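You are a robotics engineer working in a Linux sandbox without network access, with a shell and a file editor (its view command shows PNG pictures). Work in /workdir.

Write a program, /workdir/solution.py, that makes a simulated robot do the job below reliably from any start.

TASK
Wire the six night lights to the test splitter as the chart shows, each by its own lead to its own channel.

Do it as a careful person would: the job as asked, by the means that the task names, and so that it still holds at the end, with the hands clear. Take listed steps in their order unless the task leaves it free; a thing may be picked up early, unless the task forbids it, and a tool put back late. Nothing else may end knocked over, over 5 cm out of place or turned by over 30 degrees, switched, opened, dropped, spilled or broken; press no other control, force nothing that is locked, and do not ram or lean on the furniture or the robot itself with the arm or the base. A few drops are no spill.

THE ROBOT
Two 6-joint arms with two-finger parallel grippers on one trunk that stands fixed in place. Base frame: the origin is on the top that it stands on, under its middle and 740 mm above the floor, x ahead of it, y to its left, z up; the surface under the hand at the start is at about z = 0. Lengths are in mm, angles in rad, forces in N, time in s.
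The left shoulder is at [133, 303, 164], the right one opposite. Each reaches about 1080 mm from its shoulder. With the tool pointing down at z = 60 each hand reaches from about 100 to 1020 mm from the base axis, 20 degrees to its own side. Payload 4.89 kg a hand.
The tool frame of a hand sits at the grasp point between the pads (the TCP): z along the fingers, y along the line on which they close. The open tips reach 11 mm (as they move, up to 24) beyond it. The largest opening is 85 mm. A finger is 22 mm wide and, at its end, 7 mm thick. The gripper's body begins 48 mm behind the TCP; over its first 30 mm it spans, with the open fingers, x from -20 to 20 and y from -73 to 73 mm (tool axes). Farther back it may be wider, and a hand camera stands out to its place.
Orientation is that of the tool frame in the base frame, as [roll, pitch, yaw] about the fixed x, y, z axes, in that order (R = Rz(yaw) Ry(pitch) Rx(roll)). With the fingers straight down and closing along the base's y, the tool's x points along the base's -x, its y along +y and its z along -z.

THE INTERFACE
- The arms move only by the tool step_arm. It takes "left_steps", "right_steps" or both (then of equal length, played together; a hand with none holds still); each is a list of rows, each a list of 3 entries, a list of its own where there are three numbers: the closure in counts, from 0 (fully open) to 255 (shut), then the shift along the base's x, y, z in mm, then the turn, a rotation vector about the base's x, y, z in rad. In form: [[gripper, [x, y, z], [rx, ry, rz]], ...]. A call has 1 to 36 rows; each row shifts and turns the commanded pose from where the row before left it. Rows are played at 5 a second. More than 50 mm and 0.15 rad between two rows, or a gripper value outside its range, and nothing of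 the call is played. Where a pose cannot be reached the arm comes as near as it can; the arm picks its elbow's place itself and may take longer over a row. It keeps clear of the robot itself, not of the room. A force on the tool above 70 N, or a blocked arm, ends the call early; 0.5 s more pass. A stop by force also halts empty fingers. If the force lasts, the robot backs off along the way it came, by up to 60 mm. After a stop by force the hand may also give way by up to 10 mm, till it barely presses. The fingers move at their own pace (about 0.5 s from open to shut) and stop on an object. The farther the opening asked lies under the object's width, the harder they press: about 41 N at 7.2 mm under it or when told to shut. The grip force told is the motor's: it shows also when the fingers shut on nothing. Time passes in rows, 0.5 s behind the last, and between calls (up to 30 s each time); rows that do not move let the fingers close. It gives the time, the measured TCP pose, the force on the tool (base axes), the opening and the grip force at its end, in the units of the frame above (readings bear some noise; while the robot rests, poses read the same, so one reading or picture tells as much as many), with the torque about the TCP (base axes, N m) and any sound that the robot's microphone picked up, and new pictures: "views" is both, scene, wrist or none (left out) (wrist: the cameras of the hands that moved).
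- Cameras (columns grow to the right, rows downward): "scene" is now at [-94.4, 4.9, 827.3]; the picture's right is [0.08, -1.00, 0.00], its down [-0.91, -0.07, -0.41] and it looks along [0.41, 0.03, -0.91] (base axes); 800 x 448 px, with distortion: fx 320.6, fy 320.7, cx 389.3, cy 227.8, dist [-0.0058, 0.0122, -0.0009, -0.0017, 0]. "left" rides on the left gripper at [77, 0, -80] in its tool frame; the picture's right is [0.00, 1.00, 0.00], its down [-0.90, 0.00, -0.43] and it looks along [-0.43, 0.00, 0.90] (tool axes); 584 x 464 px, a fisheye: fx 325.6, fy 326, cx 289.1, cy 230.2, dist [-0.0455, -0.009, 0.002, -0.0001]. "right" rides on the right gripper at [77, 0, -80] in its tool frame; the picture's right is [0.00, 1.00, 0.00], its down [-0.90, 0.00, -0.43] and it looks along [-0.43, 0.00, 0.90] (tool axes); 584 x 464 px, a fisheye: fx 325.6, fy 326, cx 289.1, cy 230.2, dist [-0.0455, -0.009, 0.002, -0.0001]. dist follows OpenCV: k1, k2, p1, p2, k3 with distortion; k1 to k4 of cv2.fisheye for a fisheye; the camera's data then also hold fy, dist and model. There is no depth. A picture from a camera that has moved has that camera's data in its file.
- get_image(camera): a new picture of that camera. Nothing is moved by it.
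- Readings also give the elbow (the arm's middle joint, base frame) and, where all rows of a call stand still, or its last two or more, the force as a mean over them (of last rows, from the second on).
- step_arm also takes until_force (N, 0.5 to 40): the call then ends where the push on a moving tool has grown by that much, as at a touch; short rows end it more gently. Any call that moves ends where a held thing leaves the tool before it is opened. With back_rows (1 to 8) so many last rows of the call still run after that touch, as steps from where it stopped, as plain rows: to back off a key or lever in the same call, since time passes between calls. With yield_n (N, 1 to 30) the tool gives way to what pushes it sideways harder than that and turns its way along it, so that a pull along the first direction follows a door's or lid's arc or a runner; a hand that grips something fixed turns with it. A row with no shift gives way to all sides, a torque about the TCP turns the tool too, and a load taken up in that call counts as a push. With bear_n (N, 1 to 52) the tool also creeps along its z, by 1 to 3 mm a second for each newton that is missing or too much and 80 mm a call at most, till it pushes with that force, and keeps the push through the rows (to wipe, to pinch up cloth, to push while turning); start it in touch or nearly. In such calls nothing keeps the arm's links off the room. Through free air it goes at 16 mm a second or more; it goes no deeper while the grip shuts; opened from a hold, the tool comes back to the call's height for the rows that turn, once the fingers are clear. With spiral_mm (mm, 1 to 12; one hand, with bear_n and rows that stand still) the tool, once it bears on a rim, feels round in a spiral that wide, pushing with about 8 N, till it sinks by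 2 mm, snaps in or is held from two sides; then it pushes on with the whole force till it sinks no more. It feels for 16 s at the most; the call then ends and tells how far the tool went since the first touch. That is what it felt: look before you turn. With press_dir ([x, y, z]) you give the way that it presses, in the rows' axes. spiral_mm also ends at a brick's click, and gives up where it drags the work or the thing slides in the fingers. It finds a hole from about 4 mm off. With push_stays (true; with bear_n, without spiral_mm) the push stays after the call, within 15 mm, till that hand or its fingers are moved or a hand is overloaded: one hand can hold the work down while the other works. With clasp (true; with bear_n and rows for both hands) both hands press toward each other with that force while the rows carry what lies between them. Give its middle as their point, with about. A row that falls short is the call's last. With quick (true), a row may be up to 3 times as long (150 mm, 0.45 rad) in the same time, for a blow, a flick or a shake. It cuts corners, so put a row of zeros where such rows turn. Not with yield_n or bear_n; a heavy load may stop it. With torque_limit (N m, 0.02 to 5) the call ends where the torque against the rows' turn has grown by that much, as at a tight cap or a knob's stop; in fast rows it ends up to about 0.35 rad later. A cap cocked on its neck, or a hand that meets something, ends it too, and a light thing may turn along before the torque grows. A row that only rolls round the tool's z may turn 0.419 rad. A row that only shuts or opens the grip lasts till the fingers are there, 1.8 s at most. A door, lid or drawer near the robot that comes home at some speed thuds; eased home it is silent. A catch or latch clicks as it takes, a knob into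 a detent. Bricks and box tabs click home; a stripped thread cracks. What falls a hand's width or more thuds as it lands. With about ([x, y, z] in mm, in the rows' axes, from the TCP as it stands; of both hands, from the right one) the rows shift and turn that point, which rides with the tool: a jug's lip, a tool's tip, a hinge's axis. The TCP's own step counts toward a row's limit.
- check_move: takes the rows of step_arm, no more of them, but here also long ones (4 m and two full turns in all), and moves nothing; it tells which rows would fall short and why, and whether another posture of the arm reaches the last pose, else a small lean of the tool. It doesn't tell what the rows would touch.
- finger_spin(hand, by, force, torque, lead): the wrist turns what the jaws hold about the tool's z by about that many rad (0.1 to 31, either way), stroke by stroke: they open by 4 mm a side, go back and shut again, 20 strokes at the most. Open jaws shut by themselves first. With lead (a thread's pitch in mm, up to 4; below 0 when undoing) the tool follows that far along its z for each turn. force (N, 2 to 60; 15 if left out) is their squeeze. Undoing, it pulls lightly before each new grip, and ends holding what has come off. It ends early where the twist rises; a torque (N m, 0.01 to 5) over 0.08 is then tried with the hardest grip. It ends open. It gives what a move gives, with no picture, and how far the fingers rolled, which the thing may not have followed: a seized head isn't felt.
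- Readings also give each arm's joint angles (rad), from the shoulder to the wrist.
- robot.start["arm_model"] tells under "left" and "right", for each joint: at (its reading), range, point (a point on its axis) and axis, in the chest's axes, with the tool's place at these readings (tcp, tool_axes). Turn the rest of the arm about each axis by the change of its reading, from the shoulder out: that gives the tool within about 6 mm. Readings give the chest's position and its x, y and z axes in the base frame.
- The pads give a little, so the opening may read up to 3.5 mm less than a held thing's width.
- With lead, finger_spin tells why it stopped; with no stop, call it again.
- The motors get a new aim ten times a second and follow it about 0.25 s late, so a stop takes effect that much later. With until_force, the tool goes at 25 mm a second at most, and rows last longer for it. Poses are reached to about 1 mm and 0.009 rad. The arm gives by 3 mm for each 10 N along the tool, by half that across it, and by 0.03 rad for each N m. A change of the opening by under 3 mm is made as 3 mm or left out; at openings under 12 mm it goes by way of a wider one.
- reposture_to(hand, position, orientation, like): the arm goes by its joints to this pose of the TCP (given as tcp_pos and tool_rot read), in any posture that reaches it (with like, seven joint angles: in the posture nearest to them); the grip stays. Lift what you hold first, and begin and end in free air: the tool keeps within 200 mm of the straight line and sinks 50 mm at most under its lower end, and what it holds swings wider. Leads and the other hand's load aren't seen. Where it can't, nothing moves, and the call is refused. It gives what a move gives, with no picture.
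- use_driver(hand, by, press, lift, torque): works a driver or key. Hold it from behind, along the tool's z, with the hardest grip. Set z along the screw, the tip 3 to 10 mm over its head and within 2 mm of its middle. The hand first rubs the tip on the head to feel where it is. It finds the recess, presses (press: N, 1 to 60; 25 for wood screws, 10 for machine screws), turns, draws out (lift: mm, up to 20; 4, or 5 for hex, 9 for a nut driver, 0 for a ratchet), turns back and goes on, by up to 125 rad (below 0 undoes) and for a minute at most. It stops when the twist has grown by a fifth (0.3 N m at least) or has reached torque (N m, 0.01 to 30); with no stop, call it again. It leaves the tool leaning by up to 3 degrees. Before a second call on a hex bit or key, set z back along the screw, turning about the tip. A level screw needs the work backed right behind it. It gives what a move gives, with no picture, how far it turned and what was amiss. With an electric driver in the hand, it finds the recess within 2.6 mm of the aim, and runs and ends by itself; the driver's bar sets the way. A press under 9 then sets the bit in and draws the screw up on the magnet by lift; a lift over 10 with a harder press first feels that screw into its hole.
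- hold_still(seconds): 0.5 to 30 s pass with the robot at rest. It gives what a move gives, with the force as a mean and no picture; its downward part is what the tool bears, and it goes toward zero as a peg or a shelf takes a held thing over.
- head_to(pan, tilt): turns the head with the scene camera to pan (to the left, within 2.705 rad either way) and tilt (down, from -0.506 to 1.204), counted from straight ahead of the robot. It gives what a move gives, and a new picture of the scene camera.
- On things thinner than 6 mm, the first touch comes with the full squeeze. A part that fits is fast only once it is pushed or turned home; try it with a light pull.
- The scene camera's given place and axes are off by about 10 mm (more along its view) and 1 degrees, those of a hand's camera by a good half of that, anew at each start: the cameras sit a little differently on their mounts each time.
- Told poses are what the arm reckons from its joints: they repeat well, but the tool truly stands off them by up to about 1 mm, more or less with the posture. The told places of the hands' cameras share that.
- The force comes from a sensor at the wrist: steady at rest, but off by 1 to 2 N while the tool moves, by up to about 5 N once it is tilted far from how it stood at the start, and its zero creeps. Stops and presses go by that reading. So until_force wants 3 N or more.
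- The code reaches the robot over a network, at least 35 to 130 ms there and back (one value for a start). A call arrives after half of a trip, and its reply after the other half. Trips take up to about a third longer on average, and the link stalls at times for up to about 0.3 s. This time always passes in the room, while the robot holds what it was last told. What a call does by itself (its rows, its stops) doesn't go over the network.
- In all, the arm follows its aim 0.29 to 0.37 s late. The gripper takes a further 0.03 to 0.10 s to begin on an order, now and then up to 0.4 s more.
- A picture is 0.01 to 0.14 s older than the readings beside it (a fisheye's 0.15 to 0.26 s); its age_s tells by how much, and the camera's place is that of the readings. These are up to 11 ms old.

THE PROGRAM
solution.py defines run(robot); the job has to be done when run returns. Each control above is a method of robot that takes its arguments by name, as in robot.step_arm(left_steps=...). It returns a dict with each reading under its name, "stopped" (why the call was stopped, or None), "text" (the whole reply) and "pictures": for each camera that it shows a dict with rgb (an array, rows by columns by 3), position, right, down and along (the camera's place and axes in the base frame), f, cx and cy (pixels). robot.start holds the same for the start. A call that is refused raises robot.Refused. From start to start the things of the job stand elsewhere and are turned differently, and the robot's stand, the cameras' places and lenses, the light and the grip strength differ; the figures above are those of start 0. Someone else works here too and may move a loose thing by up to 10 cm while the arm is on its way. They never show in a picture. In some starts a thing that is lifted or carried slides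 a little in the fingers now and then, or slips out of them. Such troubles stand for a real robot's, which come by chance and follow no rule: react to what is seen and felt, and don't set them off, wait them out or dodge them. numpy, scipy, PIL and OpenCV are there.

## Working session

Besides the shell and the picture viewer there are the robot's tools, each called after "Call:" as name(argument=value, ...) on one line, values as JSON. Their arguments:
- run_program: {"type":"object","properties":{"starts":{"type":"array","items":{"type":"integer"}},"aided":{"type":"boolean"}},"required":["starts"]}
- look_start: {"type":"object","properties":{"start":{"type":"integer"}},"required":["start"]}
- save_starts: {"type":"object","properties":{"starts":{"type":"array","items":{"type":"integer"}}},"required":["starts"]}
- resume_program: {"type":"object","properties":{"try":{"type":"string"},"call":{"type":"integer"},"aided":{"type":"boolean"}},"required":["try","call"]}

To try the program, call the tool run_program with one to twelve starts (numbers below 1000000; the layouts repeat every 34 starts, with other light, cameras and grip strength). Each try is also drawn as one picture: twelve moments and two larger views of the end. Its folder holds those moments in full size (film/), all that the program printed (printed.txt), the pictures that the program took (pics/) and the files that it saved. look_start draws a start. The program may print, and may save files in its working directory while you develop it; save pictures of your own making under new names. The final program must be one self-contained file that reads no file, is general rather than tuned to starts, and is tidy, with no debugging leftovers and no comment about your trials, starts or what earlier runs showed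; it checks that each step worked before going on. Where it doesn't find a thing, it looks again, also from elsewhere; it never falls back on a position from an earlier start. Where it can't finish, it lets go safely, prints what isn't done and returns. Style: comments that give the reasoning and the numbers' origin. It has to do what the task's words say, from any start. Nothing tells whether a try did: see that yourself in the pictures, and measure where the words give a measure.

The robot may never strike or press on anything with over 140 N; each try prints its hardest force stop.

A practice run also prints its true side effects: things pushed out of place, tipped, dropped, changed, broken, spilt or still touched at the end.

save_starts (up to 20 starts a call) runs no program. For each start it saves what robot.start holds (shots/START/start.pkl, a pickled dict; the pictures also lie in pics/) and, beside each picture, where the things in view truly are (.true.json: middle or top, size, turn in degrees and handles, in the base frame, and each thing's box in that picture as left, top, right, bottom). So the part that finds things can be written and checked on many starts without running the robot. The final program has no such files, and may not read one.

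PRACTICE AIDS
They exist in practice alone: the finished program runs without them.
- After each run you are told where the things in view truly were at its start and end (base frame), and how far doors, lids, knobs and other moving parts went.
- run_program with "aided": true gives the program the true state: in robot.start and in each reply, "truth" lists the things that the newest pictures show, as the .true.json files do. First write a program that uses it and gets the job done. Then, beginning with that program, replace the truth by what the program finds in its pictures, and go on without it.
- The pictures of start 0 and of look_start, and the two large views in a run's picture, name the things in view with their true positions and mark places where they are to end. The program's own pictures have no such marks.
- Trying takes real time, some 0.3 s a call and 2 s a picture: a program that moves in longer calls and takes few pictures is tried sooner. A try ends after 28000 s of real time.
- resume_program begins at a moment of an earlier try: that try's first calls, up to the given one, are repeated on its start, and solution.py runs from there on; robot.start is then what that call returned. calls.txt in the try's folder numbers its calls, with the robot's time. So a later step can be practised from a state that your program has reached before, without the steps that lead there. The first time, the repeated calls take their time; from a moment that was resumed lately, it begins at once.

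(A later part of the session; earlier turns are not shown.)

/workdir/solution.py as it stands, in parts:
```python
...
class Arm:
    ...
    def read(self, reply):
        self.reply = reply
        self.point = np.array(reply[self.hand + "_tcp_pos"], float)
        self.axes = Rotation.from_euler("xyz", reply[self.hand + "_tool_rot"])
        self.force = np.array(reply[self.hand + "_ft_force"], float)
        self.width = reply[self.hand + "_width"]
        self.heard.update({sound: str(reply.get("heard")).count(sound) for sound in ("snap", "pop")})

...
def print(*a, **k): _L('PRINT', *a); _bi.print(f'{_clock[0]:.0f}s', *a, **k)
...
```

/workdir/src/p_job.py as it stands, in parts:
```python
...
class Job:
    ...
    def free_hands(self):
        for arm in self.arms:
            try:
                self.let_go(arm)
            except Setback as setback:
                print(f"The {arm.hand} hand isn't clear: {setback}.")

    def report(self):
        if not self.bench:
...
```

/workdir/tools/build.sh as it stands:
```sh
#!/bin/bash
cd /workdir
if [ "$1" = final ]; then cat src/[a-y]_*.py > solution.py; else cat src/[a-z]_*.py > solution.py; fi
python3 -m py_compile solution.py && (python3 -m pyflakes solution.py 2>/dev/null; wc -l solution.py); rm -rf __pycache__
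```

```bash
cd /workdir && cat src/b_rail.py src/c_mount.py src/d_sockets.py src/e_chart.py src/f_mat.py
```

```text
def find_rail(view):
    """The rail in a head picture, to within 50 mm: a dark block with three wooden ones a side."""
    step = 3.0
    u, d = np.meshgrid(np.arange(-1100, 1100, step), np.arange(-350, 250, step))
    block_u, block_d = np.meshgrid(np.arange(-420, 421, step), np.arange(-57, 58, step))
    on_top = (block_d < 12) & (block_d > -30)     # tops and front faces, short of the figures
    lights = on_top & (np.abs(block_u[..., None] - LIGHT_U).min(-1) < 36)
    splitter = (block_d < 15) & (block_d > -52) & (np.abs(block_u) < 95)
    around = ((block_d > 38) | (np.abs(block_u) > 395) & on_top
              | (block_d < -48) & (np.abs(block_u) > 250))
    best = (-np.inf, None)
    for yaw in np.radians(np.arange(-20, 20.1, 1.0)):
        frame = Rail(400.0, 200.0, yaw)
        rgb = view.colours(frame.point(u, d, RAIL_TOP - 4)) + 4
        bright = rgb.sum(-1)
        warmth = np.log(rgb[..., 0] / rgb[..., 2])
        wood = np.clip((warmth - 0.35) / 0.3, 0, 1) * (rgb[..., 0] > 1.15 * rgb[..., 1])
        dark = np.clip(2.0 - 2.5 * bright / np.percentile(bright, 75), 0, 1) * (1 - wood) * (bright > 13)
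        score = sum(cv2.matchTemplate(image.astype(np.float32), weights.astype(np.float32), cv2.TM_CCORR)
                    for image, weights in ((wood, lights / lights.sum() - around / around.sum()
                                            - 0.5 * splitter / splitter.sum()),
                                           (dark, 0.5 * splitter / splitter.sum() - 0.3 * around / around.sum())))
        row, column = np.unravel_index(score.argmax(), score.shape)
        if score.max() > best[0]:
            x, y, _ = frame.point(u[0, column] - block_u[0, 0], d[row, 0] - block_d[0, 0], 0)
            best = (score.max(), Rail(x, y, yaw))
    return best[1]


# The four edges of an open finger's pad that the hand camera sees against the room (tool frame).
PAD_EDGES = np.array([[[11.0, 48.95, 2.0], [11.0, 48.95, 7.0]], [[9.5, 48.2, 10.2], [9.5, 44.0, 10.15]],
                      [[6.5, 42.65, 11.85], [-6.5, 42.65, 11.85]], [[-10.7, 42.45, 6.0], [-10.7, 42.4, -23.0]]])
PAD_MIDDLE = np.array([0.0, 46.0, -5.0])
MOUNT_SPREAD = np.array([3.3, 3.3, 6.6, 0.007, 0.007, 0.007])   # of a hand camera about its told place


def outline_steps(grey, pixels, normals, reach):
    """How far along each normal the picture brightens fastest, and how fast."""
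    steps = np.arange(-reach, reach + 0.01, 0.25)
    profile = sample(grey, pixels[:, None] + steps[:, None] * normals[:, None])
    slope = ndimage.gaussian_filter1d(profile, 3.0, axis=1, order=1, mode="nearest")
    peak = np.maximum(slope - 0.6 * slope.max(1, keepdims=True), 0) + 1e-9
    return peak @ steps / peak.sum(1), slope.max(1)


def find_mount(pictures, point, axes):
    """The hand camera's true seat, from where it sees its own open fingers.

    The fingers stay put in all of an arm's pictures, so each pixel's brightest value gives
    them a light ground.  point and axes are the tool's pose in the last picture.
    """
    grey = np.max([np.asarray(picture["rgb"], np.float32).mean(-1) for picture in pictures], axis=0)
    edges = [np.linspace(*edge, int(norm(edge[1] - edge[0])) + 4) for edge in PAD_EDGES]
    local = np.concatenate([np.stack([line, line + (line[1] - line[0]) / 10, 0 * line + PAD_MIDDLE], 1)
                            for line in edges])
    outline = point + axes.apply(np.concatenate([local, local * [1, -1, 1]]).reshape(-1, 3)).reshape(-1, 3, 3)

    def seen(mount):
        pixels, ahead, middle = np.moveaxis(View(pictures[-1], mount).project(outline), 1, 0)
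        normals = (ahead - pixels)[:, ::-1] * [1, -1] / norm(ahead - pixels)[:, None]
        return pixels, normals * np.sign(np.sum(normals * (pixels - middle), 1))[:, None]

    soft = np.sqrt(cv2.GaussianBlur(grey, (0, 0), 1.2))
    shifts = np.mgrid[-50:51:1.5, -50:51:1.5].reshape(2, -1).T
    guesses = []
    for along in np.arange(-21.0, 21.1, 1.5):
        pixels, normals = seen(np.array([0, 0, along, 0, 0, 0]))
        moved = pixels + shifts[:, None]
        contrast = np.minimum(sample(soft, moved + 2 * normals) - sample(soft, moved - 2 * normals), 3).mean(1)
        guesses.append((contrast.max(), along, pixels + shifts[contrast.argmax()], normals))
    _, along, pixels, normals = max(guesses, key=lambda guess: guess[0])
    mount = np.array([0, 0, along, 0, 0, 0])
    for reach in (5.0, 3.0, 2.5):
        steps, strength = outline_steps(grey, pixels, normals, reach)
        found, weights = pixels + steps[:, None] * normals, np.clip(strength / 2, 0, 1)

        def misses(trial):
            return weights * np.sum((seen(trial)[0] - found) * normals, 1)

        # Neighbouring edge points err together, so each counts as good to only half a pixel.
        mount = least_squares(lambda trial: np.concatenate([np.arctan(2 * misses(trial)), trial / MOUNT_SPREAD]),
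                              mount, x_scale=MOUNT_SPREAD).x
        pixels, normals = seen(mount)
    return mount, np.mean((weights > 0.5) & (np.abs(misses(mount)) < 0.7))


FACE_STEP = 0.4           # mm a pixel when the rail's face is unrolled


def socket_pattern(flat):
    """A socket as seen from the front: a dark hole, a thin light rim, and the face around."""
    u, z = np.meshgrid(np.arange(-22, 23) if flat else np.arange(-13, 14), np.arange(-13, 14))
    u, z = np.abs(u) * FACE_STEP, np.abs(z) * FACE_STEP
    outside = np.maximum(u - 7.0, z - 3.0) if flat else np.hypot(u, z) - 3.0
    rim, hole = np.exp(-(outside / 0.7) ** 2), np.clip(-outside / 0.8, 0, 1)
    return (rim - 0.3 * hole if flat else 0.4 * rim - hole).astype(np.float32)


def face_match(view, rail, u, z, flat):
    """How much each place of the face, on the grid u by z, looks like a socket's middle."""
    pattern = socket_pattern(flat)
    u, z = (line[0] + FACE_STEP * (np.arange(len(line) + size - 1) - size // 2)
            for line, size in ((u, pattern.shape[1]), (z, pattern.shape[0])))
    grey = view.colours(rail.point(u[None], 0, z[:, None])).mean(-1)
    return cv2.matchTemplate(grey, pattern, cv2.TM_CCOEFF_NORMED)


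def find_socket(view, rail, socket, reach):
    """A socket's middle, if it shows within reach of where the rail has it."""
    steps = np.arange(-reach, reach, FACE_STEP)
    match = face_match(view, rail, SOCKET_U[socket] + steps, SOCKET_Z + steps, socket < 6)
    if match.max() < 0.6:
        return None
    up, side = FACE_STEP * np.array(ndimage.center_of_mass(np.maximum(match - 0.85 * match.max(), 0))) - reach
    # A socket matches by about 0.8, a held plug's tip by up to 0.65: the farther off, the surer it must be.
    if match.max() < min(0.55 + 0.04 * np.hypot(up, side), 0.72):
        return None
    return view.slide_to_height(rail.point(SOCKET_U[socket] + side, 0, SOCKET_Z + up), SOCKET_Z)


def fit_rail(view, rough):
    """The rail to under 1 mm, from all the sockets in a hand picture; None if too few show.

    The ports alone would fit one place along as well, so a light's socket has to be among them.
    """
    u, z = np.arange(-420, 420, FACE_STEP), np.arange(SOCKET_Z - 24, SOCKET_Z + 24, FACE_STEP)
    trials = np.mgrid[-40:40:1.0, -5:5:1.0, -0.08:0.08:0.004].reshape(3, -1, 1)
    best = (-np.inf, None)
    for depth in np.arange(-50, 51, 10):
        plane = rough.moved(0, depth)
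        eye_u, eye_d = plane.local(view.position)
        socket_d = trials[1] + trials[2] * SOCKET_U
        stretch = eye_d / (eye_d - socket_d)      # along the line of sight, onto the unrolled plane
        pixels = np.stack([eye_u + stretch * (trials[0] + SOCKET_U - eye_u) - u[0],
                           view.position[2] + stretch * (SOCKET_Z - view.position[2]) - z[0]], -1) / FACE_STEP
        score = sum(np.maximum(sample(face_match(view, plane, u, z, flat), pixels[:, part]) - 0.3, 0).sum(1)
                    for flat, part in ((True, slice(6)), (False, slice(6, 12))))
        if score.max() > best[0]:
            best = (score.max(), plane.moved(*trials[:, score.argmax(), 0]))
    rail = best[1]
    for reach in (3.0, 2.0):
        found = {socket: point for socket in range(12)
                 if (point := find_socket(view, rail, socket, reach)) is not None}
        if len(found) < 5 or max(found) < 6:
            return None
        # Far sockets are smaller in the picture and also seen more aslant.
        rail.settle({socket: (point, 0.3 * (norm(point - view.position) / 150) ** 2)
                     for socket, point in found.items()})
    return rail


CHART_D, CHART_LEAN = -90.0, np.radians(30)      # the chart's foot behind the rail's face, and its slope
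# Its six cells (u, up the sheet): channels 1 to 3 down the left, 4 to 6 down the right.
CHART_CELLS = np.array([[u, w] for u in (137.0, -70.0) for w in (224.5, 160.0, 95.5)])
SWATCH_SIZE, ICON_SIZE, ICON_OFFSET = np.array([50, 6]), np.array([32, 32]), np.array([-55.5, 8.0])
# The printed swatches against the paper: log of brightness, of red / green and of blue / green.
SWATCHES = {"red": (-0.9, 1.0, 0.0), "yellow": (-0.4, 0.15, -1.0), "green": (-0.9, -0.7, -0.55),
            "blue": (-0.8, -0.45, 0.6), "black": (-1.5, 0.0, 0.05), "white": (0.0, 0.0, 0.05)}


def log_colour(rgb):
    """Log of brightness, of red / green and of blue / green; light and shade move only the first."""
    logs = np.log(rgb + 6)
    return np.stack([logs.mean(-1), logs[..., 0] - logs[..., 1], logs[..., 2] - logs[..., 1]], -1)


def read_chart(view, rail):
    """{lead's colour: (channel's socket, light's socket)} from a head picture, or None.

    A swatch names the lead.  An icon has the colour of the figure on its light.
    """
    u, w = np.meshgrid(np.arange(-280.0, 280.0), np.arange(20.0, 340.0))
    sheet = log_colour(view.colours(rail.point(u, CHART_D - w * np.sin(CHART_LEAN), w * np.cos(CHART_LEAN))))
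    middle = sheet[60:260, 130:430].reshape(-1, 3)
    paper = np.median(middle[middle[:, 0] >= np.median(middle[:, 0])], axis=0)
    sheet -= paper
    swatches, icons = (cv2.blur(sheet, tuple(size)) for size in (SWATCH_SIZE, ICON_SIZE))
    places = CHART_CELLS - [u[0, 0], w[0, 0]] + np.mgrid[-70:71, -40:41].reshape(2, -1).T[:, None]
    ink = norm(sample(swatches, places)).sum(1) + norm(sample(icons, places + ICON_OFFSET)[..., 1:]).sum(1)
    places = places[ink.argmax()]
    unlike = norm(sample(swatches, places)[:, None] - np.array(list(SWATCHES.values())))
    channels, leads = linear_sum_assignment(unlike)

    tints = sample(icons, places + ICON_OFFSET)[:, 1:]
    grid_u, grid_z = np.mgrid[-25:26, 65:115].reshape(2, -1)
    figures = (log_colour(view.colours(rail.point(LIGHT_U[:, None] + grid_u, FIGURE_D, grid_z))) - paper)[..., 1:]
    # The share of a figure's box in an icon's hue.  The white icon has none and takes the light that is left.
    # In a bright picture the paper clips and the icons' hues shift by up to 30 degrees.
    along = np.einsum("lpc,ic->ilp", figures, tints / (norm(tints)[:, None] + 1e-6))
    alike = np.mean((along > 0.4) * ramp(along / (norm(figures) + 1e-6), 0.8, 1.0) ** 2, axis=-1)
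    alike[norm(tints).argmin()] = 0
    lights = linear_sum_assignment(-alike)[1]
    if unlike[channels, leads].max() > 0.9 or np.sort(alike[channels, lights])[1] < 0.1:
        return None
    return {list(SWATCHES)[lead]: (int(channel), 6 + int(light))
            for channel, lead, light in zip(channels, leads, lights)}


MAT_U, MAT_D = np.arange(-450.0, 530.0), np.arange(0.0, 440.0)    # all that a lead can be pushed to
PLUG_Z = 6.0              # the axis of a plug that lies on the table
# What a lead adds to the mat's log(red / green) and log(blue / green); shadows change neither.
TINTS = {"red": (0.75, -0.12), "yellow": (0.22, -0.8), "green": (-0.45, -0.45), "blue": (-0.27, 0.35)}


def cells(rail, points):
    """Points as (column, row) of the unrolled mat."""
    u, d = rail.local(points)
    return np.stack([u - MAT_U[0], d - MAT_D[0]], -1)


def paint(canvas, corners):
    """Fill the convex hull of some (column, row) points, to a sixteenth of a pixel."""
    hull = cv2.convexHull(np.round(np.asarray(corners) * 16).astype(np.int32))
    return cv2.fillConvexPoly(canvas, hull, 1, cv2.LINE_8, 4)


def prism(centre, yaw, back, front, width, height, rounded):
    """The corners of a level box or cylinder that runs from back to front along yaw."""
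    angles = np.arange(12) * np.pi / 6
    ring = np.stack([np.cos(angles), np.sin(angles)], 1) if rounded else np.array([[1, 1], [1, -1], [-1, -1], [-1, 1]])
    ring = ring[:, :1] * beside(yaw) * width / 2 + ring[:, 1:] * UP * height / 2
    return centre + np.concatenate([ring + back * heading(yaw), ring + front * heading(yaw)])


def plug_parts(kind, centre, yaw):
    """Body, sleeve with the cord's first 5 mm, and metal tip."""
    rounded = kind == "round"
    return (prism(centre, yaw, -BODY_HALF, BODY_HALF, PLUG_WIDTH[kind], PLUG_HEIGHT[kind], rounded),
            np.concatenate([prism(centre, yaw, -BODY_HALF, -BODY_HALF, SLEEVE_WIDTH, SLEEVE_WIDTH, True),
                            prism(centre, yaw, SLEEVE_END - 5, SLEEVE_END, 4, 4, True)]),
            prism(centre, yaw, BODY_HALF, TIP_END, *((5.5, 5.5) if rounded else (13, 5)), rounded))


def between_rims(share):
    """Glare pales a flat plug's top, which is 15 mm wide inside its rims."""
    return cv2.morphologyEx(share, cv2.MORPH_CLOSE, cv2.getStructuringElement(cv2.MORPH_ELLIPSE, (17, 17)))


def sharp_edged(share, light):
    """Less the parts that fade out softly, as light between two shadows does.  A lead's edge is 4 % a mm or more."""
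    parts, _ = ndimage.label(share > 0.3, np.ones((3, 3)))
    rim = (parts > 0) & ~ndimage.binary_erosion(parts)
    votes = np.sign(ndimage.gaussian_gradient_magnitude(light, 1.0) - 0.03) * rim
    return share * (np.bincount(parts.ravel(), votes.ravel()) >= 0)[parts]


class Plug:
    """score tells how well its outline fits; flatness, how much better as a flat plug than as a round one."""

    def __init__(self, kind, centre, yaw, score=1.0):
        self.kind, self.centre, self.yaw, self.score, self.flatness = kind, centre, yaw, score, 0.0

    def lies_like(self, other):
        return norm(self.centre - other.centre) < 8 and abs(wrap(self.yaw - other.yaw)) < 0.3


class Mat:
    """The table before the rail as one hand picture shows it, unrolled at 1 mm a pixel.

    shares[colour] tells how much of each pixel is that lead.  What the picture doesn't show is
    taken from an earlier mat, if one is given.
    """

    def __init__(self, view, rail, finger_tips, earlier=None):
        self.view, self.rail = view, rail
        points = rail.point(MAT_U[None], MAT_D[:, None], PLUG_Z)
        pixels = view.project(points)
        tips = view.project(finger_tips)
        between = np.abs(pixels[..., 0] - tips[:, 0].mean()) < 0.36 * np.ptp(tips[:, 0])
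        self.seen = ((pixels > 2).all(-1) & (pixels[..., 0] < view.rgb.shape[1] - 3)
                     & (norm(pixels - view.centre) < 0.94 * view.focus[0])       # the fisheye's bright circle
                     & (pixels[..., 1] < tips[:, 1].min() - 5 + 90 * between)
                     & (norm(points - view.position) < 1.9 * view.position[2])   # steeper than 32 degrees
                     & (MAT_D[:, None] > 5))
        planes = log_colour(sample(view.rgb, pixels))
        coarse, known = planes[::4, ::4], self.seen[::4, ::4, None].astype(np.float32)
        blur = functools.partial(ndimage.gaussian_filter, sigma=(6, 6, 0))
        filler = blur(coarse * known) / (blur(known) + 1e-9)
        # Over 52 mm, three plugs' widths, the median is the bare mat with its shadows.
        bare = cv2.resize(ndimage.median_filter(np.where(known, coarse, filler), (13, 13, 1)), self.seen.shape[::-1])
        light, tint = (planes - bare)[..., 0], (planes - bare)[..., 1:]
        strength = norm(tint)
        self.shares = {}
        for colour, typical in TINTS.items():
            along = tint @ typical / norm(typical)
            share = ramp(along / norm(typical), 0.2, 0.6) * ramp(along / (strength + 1e-6), 0.8, 0.9)
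            self.shares[colour] = np.maximum(share, between_rims(share) * ramp(along / norm(typical), 0.2, 0.35))
        # Black and white are greys: a little warmer than the bluish mat, and darker or lighter.
        grey = 1 - ramp(cv2.dilate(strength, np.ones((3, 3))), 0.24, 0.34)
        warmth = np.clip(cv2.GaussianBlur(tint[..., 0] - tint[..., 1], (0, 0), 1.0), -0.2, 0.15)
        black = grey * ramp(2 * warmth - light, 0.35, 0.7) * ramp(-light, 0.1, 0.2)
        paled = between_rims(black) * grey * ramp(warmth, 0.08, 0.14) * ramp(-light, -0.1, 0)
        self.shares["black"] = np.maximum(black, paled)
        headroom = np.clip((np.log(261) - bare[..., 0]) / 0.4, 0.4, 1)           # white clips on a bright mat
        white = grey * ramp((2 * warmth + light) / headroom, 0.17, 0.37) * ramp(light, -0.08, 0.02)
        self.shares["white"] = sharp_edged(white * (1 - paled) * self.seen, planes[..., 0])
        # Where the mat itself clips, the white lead vanishes and the others grow thin.
        clipped = bare[..., 0] > np.log(256)
        self.dazzled = np.sum(clipped & self.seen) > 0.5 * np.sum(self.seen)
        blind = ~self.seen | clipped & self.dazzled
        for colour, share in self.shares.items():
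            kept = blind * earlier.shares[colour] if earlier else 0
            self.shares[colour] = np.float32(np.maximum(share * self.seen, kept))
        self.known = self.seen | (earlier.known if earlier else False)
        # Anything under 3 mm wide or 70 square mm is a halo, a speck or a shadow's edge, not a cord.
        clutter = cv2.morphologyEx(np.max(list(self.shares.values()), axis=0), cv2.MORPH_OPEN,
                                   cv2.getStructuringElement(cv2.MORPH_CROSS, (3, 3)))
        parts, _ = ndimage.label(clutter > 0.3, np.ones((3, 3)))
        self.clutter = clutter * (np.bincount(parts.ravel())[parts] > 70)

    def outline(self, corners):
        """The cells in which these points of the room show."""
        return cells(self.rail, self.view.slide_to_height(corners, PLUG_Z))

    def match(self, colour, kind, centre, yaw, reach):
        """The best fit of a plug's outline at this yaw, within reach of centre: score, place."""
        size = 36
        corner = np.floor(cells(self.rail, centre)) - size
        fine = [paint(np.zeros((6 * size,) * 2, np.float32), (self.outline(part) - corner) * 3 + 1)
                for part in plug_parts(kind, centre, yaw)]
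        body, sleeve, tip = (cv2.resize(part, (2 * size,) * 2, interpolation=cv2.INTER_AREA) for part in fine)
        shape = np.maximum(body, sleeve)
        near = cv2.dilate(np.maximum(shape, tip), cv2.getStructuringElement(cv2.MORPH_ELLIPSE, (9, 9)))
        weights = np.where(shape > 0, 2 * shape - 1, -near)
        if colour not in TINTS:                   # the tip's metal may look black or white
            weights *= 1 - 0.9 * tip * (1 - shape)
        patch = cv2.warpAffine(self.shares[colour], np.column_stack([np.eye(2), reach - corner]),
                               (2 * (size + reach),) * 2)
        gain = cv2.matchTemplate(patch, weights, cv2.TM_CCORR)
        # What the outline holds, less what lies around it and less half of what it lacks.
        score = (gain + 0.5 * cv2.matchTemplate(patch - 1, shape, cv2.TM_CCORR)) / shape.sum()
        row, column = np.array(ndimage.center_of_mass(np.maximum(score - score.max() + 0.03, 0))) - reach
        return score.max(), centre + column * beside(self.rail.yaw) - row * heading(self.rail.yaw)

    def plugs(self, colour):
        """All that looks like a plug of this colour, the best first."""
        thick = cv2.GaussianBlur(self.shares[colour], (0, 0), 5.0)
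        found = []
        while len(found) < 5 and thick.max() > 0.45:              # a cord alone reaches about 0.33
            row, column = np.unravel_index(thick.argmax(), thick.shape)
            centre = self.rail.point(MAT_U[column], MAT_D[row], PLUG_Z)
            fits = []
            for kind in PLUG_WIDTH:
                score, place, yaw = max(((*self.match(colour, kind, centre, yaw, 10), yaw)
                                         for yaw in np.radians(np.arange(0, 360, 12))), key=lambda fit: fit[0])
                turns = yaw + np.radians(np.arange(-10, 11, 2))
                scores = np.array([self.match(colour, kind, place, turn, 3)[0] for turn in turns])
                yaw = np.average(turns, weights=np.maximum(scores - scores.max() + 0.02, 0))
                score, place = self.match(colour, kind, place, yaw, 3)
                fits.append(Plug(kind, place, wrap(yaw), score))
            found.append(max(fits, key=lambda plug: plug.score))
            found[-1].flatness = fits[0].score - fits[1].score
            cv2.circle(thick, (int(column), int(row)), 7, 0, -1)
            thick *= 1 - paint(np.zeros_like(thick), self.outline(
                prism(found[-1].centre, found[-1].yaw, SLEEVE_END, TIP_END, PLUG_WIDTH[found[-1].kind] + 4, 12, False)))
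        return sorted(found, key=lambda plug: -plug.score)

    def strands(self, colour):
        """Points about 8 mm apart on the bare stretches of a cord, each with the cord's yaw there."""
        share = self.shares[colour]
        parts, _ = ndimage.label(cv2.GaussianBlur(share, (0, 0), 1.0) > 0.35)
        rows, mixed, columns = (ndimage.gaussian_filter(share, 2.0, order=order) for order in ((2, 0), (1, 1), (0, 2)))
        # A 4 mm ridge curves by -0.12 across and not at all along; a plug is flat on top.
        spread = np.hypot(columns - rows, 2 * mixed)
        ridge = np.where((np.bincount(parts.ravel())[parts] > 150) & (parts > 0)
                         & (cv2.GaussianBlur(share, (0, 0), 5.0) < 0.4), spread - rows - columns, 0) / 2
        found = []
        while ridge.max() > 0.07 and len(found) < 60:
            row, column = np.unravel_index(ridge.argmax(), ridge.shape)
            cv2.circle(ridge, (int(column), int(row)), 8, 0, -1)
            slope = np.arctan2(2 * mixed[row, column], columns[row, column] - rows[row, column]) / 2
            found.append((self.view.slide_to_height(self.rail.point(MAT_U[column], MAT_D[row], PLUG_Z), CORD_RADIUS),
                          self.rail.yaw + np.pi / 2 + slope))
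        return found

    def distance(self, colours):
        """Each cell's distance from these leads."""
        leads = np.minimum(sum(self.shares[colour] for colour in colours), self.clutter)
        return cv2.distanceTransform((leads < 0.5).astype(np.uint8), cv2.DIST_L2, 3)

    def room(self, colour):
        """Each cell's distance from the other leads; unseen ones count as half good."""
        room = self.distance(set(self.shares) - {colour})
        return np.where(self.known, room, np.minimum(room, 25))

    def filled(self, colour, socket):
        """Whether this colour shows where the sleeve of a plug in this socket would.

        The bodies stand so close that a black one is hard to tell from the shade between them.
        """
        points = self.rail.point(SOCKET_U[socket] + np.arange(-5, 6), np.arange(30, 44)[:, None], SOCKET_Z)
        return sample(self.shares[colour], self.outline(points)).max(1).mean() > 0.6

    def in_the_way(self, point, yaw, width, opening):
        """The area of lead under two fingers that come down beside a thing, and close on it."""
        along, across = np.mgrid[-FINGER_HALF - 1:FINGER_HALF + 1.1, width / 2 + 2.5:opening / 2 + FINGER_THICK + 1.1]
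        return sum(np.sum(sample(self.clutter, cells(self.rail, point + along[..., None] * heading(yaw)
                                                     + side * across[..., None] * beside(yaw))) > 0.5)
                   for side in (1, -1))
```

```bash
cd /workdir && cat src/n_holds.py src/o_bench.py
```

```text
HOVER_Z, CARRY_Z, ARRIVAL_Z = 110.0, 90.0, 80.0  # the hand's wide parts then clear the figures
SEATED_LENGTH = BODY_HALF - SLEEVE_END           # what stands out of a socket
# Pads 2.5 mm behind a plug's middle stay 5 mm off the face when it is home.  The other places,
# and the narrower gap, are for getting round a cord.
GRIP_SHIFTS, GRIP_GAPS = (-2.5, -6.0, -9.0, -0.5), (4.0, 2.5)
TILTS = np.radians([0, 12, 24, -12, -24])
# A lead that hangs from the hand: how high the TCP must be for the far plug to clear the table by
# 50 mm, and how far behind the TCP the cord comes down.
HANG_Z, HANG_BACK = 480.0, 42.0


def hand_outline(opening):
    """Points on the underside of the fingers, their links, the gripper's body and the camera."""
    half, points = opening / 2, []
    reach = FINGER_REACH if opening < 40 else 11
    for x, y, z in ((11, half + 7, reach), (11, half + 13, reach - 14), (11, half + 18, reach - 37),
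                    (19.5, half + 14, reach - 39), (13.5, half + 32, reach - 45), (20, 73, -48), (45, 45, -80)):
        points += [[across * x, side * y, z] for across in (-1, 0, 1) for side in (-1, -0.5, 0.5, 1)]
    return np.array(points + [[x, y, -62] for x in (55, 100) for y in (-25, 0, 25)])


def is_clear(rail, seated, target, opening):
    """Whether the hand in this pose keeps 3 mm off the rail and all that stands on and by it."""
    points = target[:3] + tool_axes(*target[3:]).apply(hand_outline(opening))
    u, d = rail.local(points)
    heights = [np.where(d < 5, 17, -9),                                        # the rail's board
               np.where(d < 3, np.where(np.abs(u) < 103, RAIL_TOP, 49), -9),   # splitter, lights' bases
               np.where((d < FIGURE_D + 10) & (np.abs(u) > 100), FIGURE_TOP, -9),
               np.where(d < CHART_D + 10, 1.7 * (CHART_D + 20 - d), -9),
               np.where(u < OTHER_WORK_U, 70, -9)]
    heights += [np.where((np.abs(u - SOCKET_U[socket]) < 12) & (d < SEATED_LENGTH + 5), SOCKET_Z + 6, -9)
                for socket in seated]
    return bool(np.all(points[:, 2] > np.max(heights, axis=0) + 3))


def grip_pose(point, yaw, tilt):
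    """The hand about a plug's axis or a cord's at this point.

    The pads' lowest corner is 4 mm under the axis: 2 mm over the table for a plug, on it for a cord.
    """
    rise = max(point[2] - 4.2, -1) - point[2] + FINGER_REACH * np.cos(tilt) + 9 * abs(np.sin(tilt))
    return pose(point + rise * (UP - np.tan(tilt) * heading(yaw)), yaw, tilt)


def socket_pose(rail, socket, tilt, gap=0.0):
    """The hand on a plug whose body is gap before the socket's face."""
    return grip_pose(rail.point(SOCKET_U[socket], gap + BODY_HALF - GRIP_SHIFTS[0], SOCKET_Z), rail.yaw, tilt)


def serves(arm, rail, socket, tilt=0.0):
    """Whether the arm can push a plug into this socket, let go and rise.  It can't lean over the rail."""
    return tilt >= 0 and arm.may_reach(at_height(socket_pose(rail, socket, tilt, -6), HOVER_Z))


class Spot:
    """A place to close the fingers on a lead that runs along yaw there.

    It is on a plug's body or (plug None) on the cord; kind names the nearer end.  Each finger
    comes down with this gap beside it.
    """

    def __init__(self, kind, plug, point, yaw, gap, cost):
        self.kind, self.plug, self.point, self.yaw, self.cost = kind, plug, point, yaw, cost
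        self.width = PLUG_WIDTH[kind] if plug else 2 * CORD_RADIUS
        self.opening = self.width + 2 * gap


class Hold:
    """A way for one arm to take a lead at a spot, and to go on from there.

    socket is where the plug can go without a change of grip, if anywhere.  The hand goes by the
    poses of lift and then, if it lays the lead along a track, by those of the track, to end.  A hold
    that drags leaves the loose far plug on the table.  At origin it can always put the lead back.
    """

    def __init__(self, arm, colour, spot, tilt):
        self.arm, self.colour, self.spot, self.tilt, self.socket = arm, colour, spot, tilt, None
        self.lift, self.track, self.end, self.tip, self.drags = [], None, None, None, False
        self.cost = spot.cost + 5 * abs(tilt) + 2 * arm.parked
        self.pose = self.origin = grip_pose(spot.point, spot.yaw, tilt)
        # A leaning hand looks from along its fingers, so that the plug stays in the picture's middle.
        way_up = UP - np.tan(tilt) * heading(spot.yaw)
        self.hover = pose(self.pose[:3] + (HOVER_Z - self.pose[2]) * way_up, spot.yaw, tilt)

    def is_like(self, other):
        return ((self.arm, self.tilt, self.drags) == (other.arm, other.tilt, other.drags)
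                and norm(self.spot.point - other.spot.point) < 20 and abs(wrap(self.spot.yaw - other.spot.yaw)) < 0.6)

    def dragging(self):
        twin = copy.copy(self)
        twin.drags = True
        return twin

    def is_under_hand(self):
        here = self.arm.pose()
        return norm(here[:3] - self.hover[:3]) < 25 and abs(wrap(here[3] - self.hover[3])) < 0.4

    def kind_in_hand(self):
        """A plug reads true to 0.5 mm, so a flat one on its edge, 11 mm, doesn't pass for a round one."""
        widths = {**PLUG_WIDTH, "on edge": PLUG_HEIGHT["flat"]}
        return next((kind for kind, width in widths.items() if abs(self.arm.width - width) < 0.55), None)

    def check(self):
        width = self.arm.width
        if not (self.kind_in_hand() == self.spot.kind if self.spot.plug else EMPTY < width < SLEEVE_WIDTH + 0.6):
            raise Setback(f"the fingers are {width} mm apart, not square on the {self.colour} lead")

    def note_tip(self):
        """Where the held plug's tip is in the tool frame.  Closing has put it midway between the pads."""
        plug, arm = self.spot.plug, self.arm
        self.tip = arm.axes.inv().apply(plug.centre + TIP_END * heading(plug.yaw) - arm.point) * [1, 0, 1]

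    def tip_at(self, point, yaw, lean=0.0):
        """The pose that puts the tip there.  Leaning back by over 35 degrees, the camera would sweep the cords."""
        tilt = min(self.tilt + lean, np.radians(35))
        return pose(point - tool_axes(yaw, tilt).apply(self.tip), yaw, tilt)


class Track:
    """A curve on the table along which a hanging lead is laid, far plug first.

    From the held end it veers within 70 mm, and bends where the cord is bent from lying folded.
    end is the hand's last pose.
    """
    RUN = np.arange(10.0, CORD_LENGTH + 30, 10.0)

    def __init__(self, end, veer, bend):
        self.end, self.cost = end, 0.0
        self.yaws = end[3] + np.pi + veer * ramp(self.RUN, 0, 70) + bend * ramp(self.RUN, 120, 280)
        steps = np.column_stack([np.cos(self.yaws), np.sin(self.yaws), 0 * self.yaws])
        self.points = end[:3] * [1, 1, 0] - 21 * heading(end[3]) + 10 * np.cumsum(steps, axis=0)

    def poses(self, arm):
        """The hand sinks as fast as it goes on, so the cord hangs straight down onto the curve."""
        points = (self.points + HANG_BACK * heading(self.end[3]) + np.outer(self.RUN + self.end[2] - 22, UP))[:3:-4]
        points = np.vstack([[*points[0, :2], HANG_Z], points])
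        # Near its own base the hand leans away from it.
        leans = -0.35 * ramp(-norm(points[:, :2] - arm.base[:2]), -300, -240)
        return [pose(point, self.end[3], lean) for point, lean in zip(points, leans)]


KINDS = ("flat", "round")
PLUG_SCORE = 0.55          # plugs score 0.7 to 0.9, crossing cords up to 0.45
KNOWN_PLUG_SCORE = 0.35    # enough for one that lies as it was seen before
GRAZE = 12                 # square mm of lead under the fingertips that do no harm
TAUT_SPAN = 250.0          # between sockets farther apart, a loop in the cord pulls it tight


class Bench:
    """What is known of the work, and the choices that follow from it.  All costs share one rough scale."""

    def __init__(self, arms, rail, chart):
        self.arms, self.rail, self.chart, self.mat = arms, rail, chart, None
        self.colours = {socket: colour for colour, sockets in chart.items() for socket in sockets}
        self.feet = np.array([TRUNK] + [arm.base for arm in arms])
        # Sockets with a plug in; those where it was heard to snap; those where nothing has cast doubt on that.
        self.seated, self.snapped, self.fast = set(), set(), set()
        self.plugs = {colour: [] for colour in chart}     # the loose ones
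        self.misses = {colour: [] for colour in chart}    # where a hold brought no plug in, or None
        self.landings = {colour: [] for colour in chart}  # where a far plug was meant to land
        self.felt = {colour: [] for colour in chart}      # place and kind of plugs that looked like the other kind
        self.hooked = set()                               # leads that rode along on another, or held the hand back

    def socket(self, colour, kind):
        return self.chart[colour][KINDS.index(kind)]

    def far_socket(self, socket):
        """The socket for the other end of the same lead."""
        return sum(self.chart[self.colours[socket]]) - socket

    def note_plug(self, socket, snapped):
        for known in (self.seated, self.snapped, self.fast) if snapped else (self.seated,):
            known.add(socket)

    def note_empty(self, socket):
        for known in (self.seated, self.snapped, self.fast):
            known.discard(socket)

    def loose(self, colour):
        return [kind for kind in KINDS if self.socket(colour, kind) not in self.seated]

    def unfinished(self):
        return [colour for colour in self.chart if self.loose(colour)]

    def begun(self):
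        return [colour for colour in self.chart if len(self.loose(colour)) == 1]

    def find_plugs(self, colour):
        """The loose plugs of one lead that the mat shows, the flat one first.

        The robot's feet and the work beyond the rail's right end have the leads' colours too, and a
        seated plug shows up to 30 mm off its place.
        """
        kinds = self.loose(colour)
        seated = self.rail.point(SOCKET_U[list(self.seated.intersection(self.chart[colour]))], BODY_HALF, PLUG_Z)
        found = [plug for plug in self.mat.plugs(colour)
                 if plug.score > (KNOWN_PLUG_SCORE if any(map(plug.lies_like, self.plugs[colour])) else PLUG_SCORE)
                 and self.rail.local(plug.centre)[0] > OTHER_WORK_U
                 and all(norm(self.feet - plug.centre) > 110) and all(norm(seated - plug.centre) > 40)]
        for plug, (place, kind) in itertools.product(found, self.felt[colour]):
            if norm(plug.centre - place) < 20:
                plug.kind, plug.flatness = kind, 1 if kind == "flat" else -1
        found = sorted(found[:len(kinds)], key=lambda plug: -plug.flatness)
        if len(found) == len(kinds):              # a flat plug in shade or on its edge would pass for round
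            for plug, kind in zip(found, kinds):
                plug.kind = kind
        return found

    def update_plugs(self, colour):
        """What is out of view is taken to lie still.  Nobody else moves a lead by over 100 mm."""
        before, found = self.plugs[colour], self.find_plugs(colour)
        if before and found and all(norm(old.centre - new.centre) > 100 for old in before for new in found):
            self.hooked.add(colour)
        self.plugs[colour] = found or before

    def forget(self, colour):
        self.plugs[colour], self.felt[colour] = [], []
        self.mat.shares[colour][:] = 0

    def loop(self, colour):
        """About where a lead lies once both ends are in: half an ellipse of the cord's length."""
        ends = SOCKET_U[list(self.chart[colour])]
        half = max(np.ptp(ends) / 2, 45)          # the stiff cord bends no tighter
        depth = np.sqrt(2 * (CORD_LENGTH / np.pi) ** 2 - half ** 2)
        angles = np.linspace(0, np.pi, 40)
        return self.rail.point(ends.mean() + half * np.cos(angles), SEATED_LENGTH + depth * np.sin(angles), 0)

    def covers(self, line, colours, blur=55):
        """How far a cord along this line gets in the way of the plugs by which these leads are taken next."""
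        return sum(np.exp(-(norm(line - plug.centre).min() / blur) ** 2)
                   for colour in colours for plug in self.plugs[colour][:1])

    def next_lead(self):
        """Finish a lead that has one end in, unless its loop would bury a plug: that one comes first.

        Two half-wired leads on one side of the splitter would get hooked into each other.  A lead
        that is hooked into a half-wired one has to come out before that closes round it.
        """
        todo, begun = self.unfinished(), self.begun()
        sides = {colour: SOCKET_U[self.socket(colour, "round")] > 0 for colour in todo}

        def cost(colour):
            others = [other for other in todo if other != colour]
            stuck = 20 * (len(self.misses[colour]) // 3)
            if colour in begun:
                return stuck + 2 * self.covers(self.loop(colour), others)
            mates = [other for other in others if sides[other] == sides[colour]]
            outlet = self.rail.point(SOCKET_U[self.socket(colour, "flat")], np.arange(30, 120, 10), 0)
            threat = sum((1 if other in begun else 0.2) * self.covers(self.loop(other), [colour]) for other in others)
            hemmed_in = all(self.covered(spot) > GRAZE for spot in self.plug_spots(colour))
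            return (stuck + 1.5 - min(threat, 1.2) + 2 * self.covers(outlet, others) + 2 * hemmed_in
                    + self.covers(self.loop(colour), mates) + 10 * len(set(mates) & set(begun)))

        best = min(todo, key=cost)
        if best in begun:
            close_by = self.mat.distance([best]) < 4
            for colour in todo:
                if colour in self.hooked and colour not in begun and np.any(self.mat.shares[colour][close_by] > 0.5):
                    best = colour
        self.hooked.discard(best)
        return best

    def plug_spots(self, colour):
        return [Spot(plug.kind, plug, plug.centre + shift * heading(plug.yaw), plug.yaw, gap, 0.4 * rank + 0.45 * tight)
                for plug in self.plugs[colour]
                for rank, shift in enumerate(GRIP_SHIFTS) for tight, gap in enumerate(GRIP_GAPS)]

    def cord_spots(self, colour):
        """Best is the cord a little behind a plug, facing it.  The grip may kink it, which tips a flat plug over."""
        spots = []
        for point, yaw in self.mat.strands(colour):
            near = min(self.plugs[colour], key=lambda plug: norm(plug.centre - point),
                       default=Plug("round", point + 200 * UP, 0))
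            ahead = near.centre - point
            cost = 20 + abs(norm(ahead) - 55) / 20 + 6 * (near.kind == "flat")
            spots += [Spot(near.kind, None, point, facing, 5.0, cost + 4 * (ahead @ heading(facing) < 0))
                      for facing in (yaw, yaw + np.pi)]
        return spots

    def covered(self, spot):
        return self.mat.in_the_way(spot.point, spot.yaw, spot.width, spot.opening)

    def holds(self, colour):
        """Every way to take this lead that has room for the hand.

        The flat plug goes in first, as the far plug may roll over while it is laid, which does no harm
        to a round one.  The last resort is the cord or, if one end is in, to pull that out and lay the lead again.
        """
        holds = [self.seated_hold(arm, socket, tilt)
                 for socket, arm, tilt in itertools.product(self.seated & set(self.chart[colour]), self.arms, TILTS)
                 if serves(arm, self.rail, socket, tilt)]
        # A fingertip may graze a cord, and tread on one (90 square mm) only when much else has failed.
        allowed = GRAZE + 15 * len(self.misses[colour])
        for spot in self.plug_spots(colour) + ([] if colour in self.begun() else self.cord_spots(colour)):
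            covered = self.covered(spot)
            round_first = spot.kind == "round" and colour not in self.begun()
            for arm, tilt in itertools.product(self.arms, TILTS) if covered <= allowed else ():
                hold = Hold(arm, colour, spot, tilt)
                if spot.plug and serves(arm, self.rail, self.socket(colour, spot.kind), tilt):
                    hold.socket = self.socket(colour, spot.kind)
                if (arm.may_reach(hold.pose) and arm.may_reach(hold.hover)
                        and is_clear(self.rail, self.seated, hold.pose, spot.opening)
                        and is_clear(self.rail, self.seated, hold.hover, FULL_OPENING)):
                    hold.cost += 0.1 * covered + (10 + 3 * round_first if hold.socket is None else 12 * round_first)
                    holds += [hold] if hold.socket is None or colour in self.begun() else [hold, hold.dragging()]
        for hold in holds:
            repeats = sum(miss is not None and norm(miss - hold.spot.point) < 25 for miss in self.misses[colour])
            hold.cost += 2.5 * repeats ** 2 + 1.5 * len(self.misses[colour]) * (hold.socket is None)
        return holds

    def seated_hold(self, arm, socket, tilt=0.0, by_sleeve=False):
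        """The hold on a plug that stands in its socket, with an opening that the next plug leaves room for."""
        kind, yaw = KINDS[socket >= len(PORT_U)], self.rail.yaw
        at = functools.partial(self.rail.point, SOCKET_U[socket])
        if by_sleeve:                             # the pads begin 4 mm behind the body, and open wider than it
            spot = Spot(kind, None, at(2 * BODY_HALF + 4 + FINGER_HALF, SOCKET_Z), yaw, 9.0, 0)
        else:
            spot = Spot(kind, Plug(kind, at(BODY_HALF, SOCKET_Z), yaw), at(BODY_HALF - GRIP_SHIFTS[0], SOCKET_Z),
                        yaw, min(GRIP_GAPS), 14)
        hold = Hold(arm, self.colours[socket], spot, tilt)
        hold.socket, hold.origin = socket, grip_pose(at(100, PLUG_Z), yaw, tilt)
        return hold

    def pull_limit(self, colour):
        """A free lead drags with under 2 N.  One that stays hooked is pulled harder each time."""
        return min(6 + 3 * len(self.misses[colour]), 18)

    def place_cost(self, room, colour, points, yaw, socket):
        """How bad it is if a plug comes to lie at one of these points; also the arms that can then put it in."""
        u, d = self.rail.local(points)
        takers = [arm for arm in self.arms if serves(arm, self.rail, socket)
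                  and any(arm.may_reach(grip_pose(points.mean(0), yaw, tilt), 25) for tilt in TILTS[:3:2])]
        bases = min(norm(points - arm.base).min() for arm in self.arms)
        if not takers or np.abs(u).max() > RAIL_HALF - 15 or d.min() < 95 or d.max() > MAT_D[-1] - 30 or bases < 150:
            return np.inf, takers
        loops = sum(np.exp(-(norm(self.loop(other) - points.mean(0)).min() / 40) ** 2)
                    for other in self.unfinished() if other != colour)
        # Close to a base, whether a plug can be taken hangs on which way it happens to point.
        cramped = 1 - max(ramp(norm(points - arm.base).min(), 200, 290) for arm in takers) * ramp(bases, 120, 230)
        # The fingers need 25 mm about the plug's axis, and the landing is good to 12 mm sideways.
        crowded = 1 - ramp(sample(room, cells(self.rail, points)).min(), 10, 45)
        return 10 * crowded + 5 * cramped + 1.5 * loops, takers

    def tracks(self, arm, colour, end, socket):
        """The tracks by which this arm can come to its end pose, the best first; the far plug is for socket."""
        room, apart, tracks = self.mat.room(colour), self.mat.distance(set(self.begun()) - {colour}), []
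        others = [other for other in self.unfinished() if other != colour]
        across = SOCKET_U[socket] - self.rail.local(end[:3])[0]
        for veer, bend in itertools.product(np.radians(np.arange(-60, 61, 15)), np.radians(np.arange(-120, 121, 20))):
            track = Track(end, veer, bend)
            landing, yaw = track.points[-5::2], track.yaws[-1]    # it lands up to 40 mm short
            cost, takers = self.place_cost(room, colour, landing, yaw, socket)
            if (abs(veer + bend) > 2.4 or cost == np.inf or not all(map(arm.may_reach, track.poses(arm)))
                    or min(norm(track.points - other.base).min() for other in self.arms) < 115):
                continue
            # The wrist will turn the far plug to the rail one way or the other.  The wrong way round
            # for the side of its socket leaves a loop in the cord.
            looped = np.mean([(taker.unwind(pose(landing[1], yaw + error))[3] < yaw + error - np.pi) == (across > 0)
                              for taker in takers for error in (-0.5, 0.5)])
            places = cells(self.rail, track.points)
            track.cost = (cost + looped * (12 if abs(across) > TAUT_SPAN else 2)
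                          + 2 * np.mean(sample(room, places[-13:-5]) < 25)        # a kinked cord lands shorter still
                          + 8 * (1 - ramp(sample(apart, places[14:]).min(), 5, 40))   # half-wired leads mustn't cross
                          + sum(6 * np.exp(-(norm(landing[-1] - tried) / 80) ** 2) for tried in self.landings[colour])
                          + 1.5 * self.covers(track.points, others, 25) + 0.6 * abs(veer) + 0.2 * abs(bend)
                          + norm(landing[1] - self.rail.point(SOCKET_U[socket], 0, 0)) / 110)
            tracks.append(track)
        return sorted(tracks, key=lambda track: track.cost)

    def free_places(self, hold):
        """Poses in which the hand may set its end of the lead down, the best first."""
        room, ahead, places = self.mat.room(hold.colour), heading(self.rail.yaw), []
        socket = self.socket(hold.colour, hold.spot.kind)
        far = self.far_socket(socket)
        for u, d in itertools.product(range(-300, 301, 25), range(120, 260, 25)):
            point = self.rail.point(u, d, PLUG_Z if hold.spot.plug else CORD_RADIUS)
            target = grip_pose(point, self.rail.yaw, hold.tilt)
            points = point + np.outer([-10, 10] if hold.spot.plug else [0, 25, 50], ahead)
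            cost = self.place_cost(room, hold.colour, points, self.rail.yaw, socket)[0] + d / 100
            taut = far in self.seated and np.hypot(u - SOCKET_U[far], d - SEATED_LENGTH) > TAUT_SPAN
            in_reach = all(hold.arm.may_reach(at_height(target, z), 5) for z in (target[2], CARRY_Z))
            if cost < np.inf and in_reach and not taut:
                places.append((cost + abs(u - SOCKET_U[socket]) / 300, target))
        return [target for _, target in sorted(places, key=lambda place: place[0])]
```

```bash
cd /workdir && python - <<'EOF'
p='src/p_job.py'
s=open(p).read()
old='''        except Setback as setback:
            print(f"Trying again: {setback}.")
            job.free_hands()
    job.report()'''
new='''        except (Setback, robot.Refused, ValueError) as setback:   # the last: a picture that leaves nothing to fit
            print(f"Trying again: {setback}.")
            job.free_hands()
    job.report()'''
assert old in s
open(p,'w').write(s.replace(old,new))
EOF
mkdir -p old/v20 && cp src/*.py old/v20/ && tools/build.sh final && awk 'length>120' solution.py | wc -l && timeout 500 python tools/mock.py 1 2>&1 | tail -5; grep -n -i -E "truth|open\(|debug|start [0-9]|trial[^)\[ ,:]|run [0-9]" solution.py | head
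```

```text
1552 solution.py
0
Traceback (most recent call last):
  File "/workdir/tools/mock.py", line 8, in <module>
    pic=load(m[n]);h=m[n].split('_')[-1];mt=mount(run_,h);rail=railof(run_)
             ~^^^
KeyError: 7
267:    trials = np.mgrid[-40:40:1.0, -5:5:1.0, -0.08:0.08:0.004].reshape(3, -1, 1)
272:        socket_d = trials[1] + trials[2] * SOCKET_U
274:        pixels = np.stack([eye_u + stretch * (trials[0] + SOCKET_U - eye_u) - u[0],
279:            best = (score.max(), plane.moved(*trials[:, score.argmax(), 0]))
```

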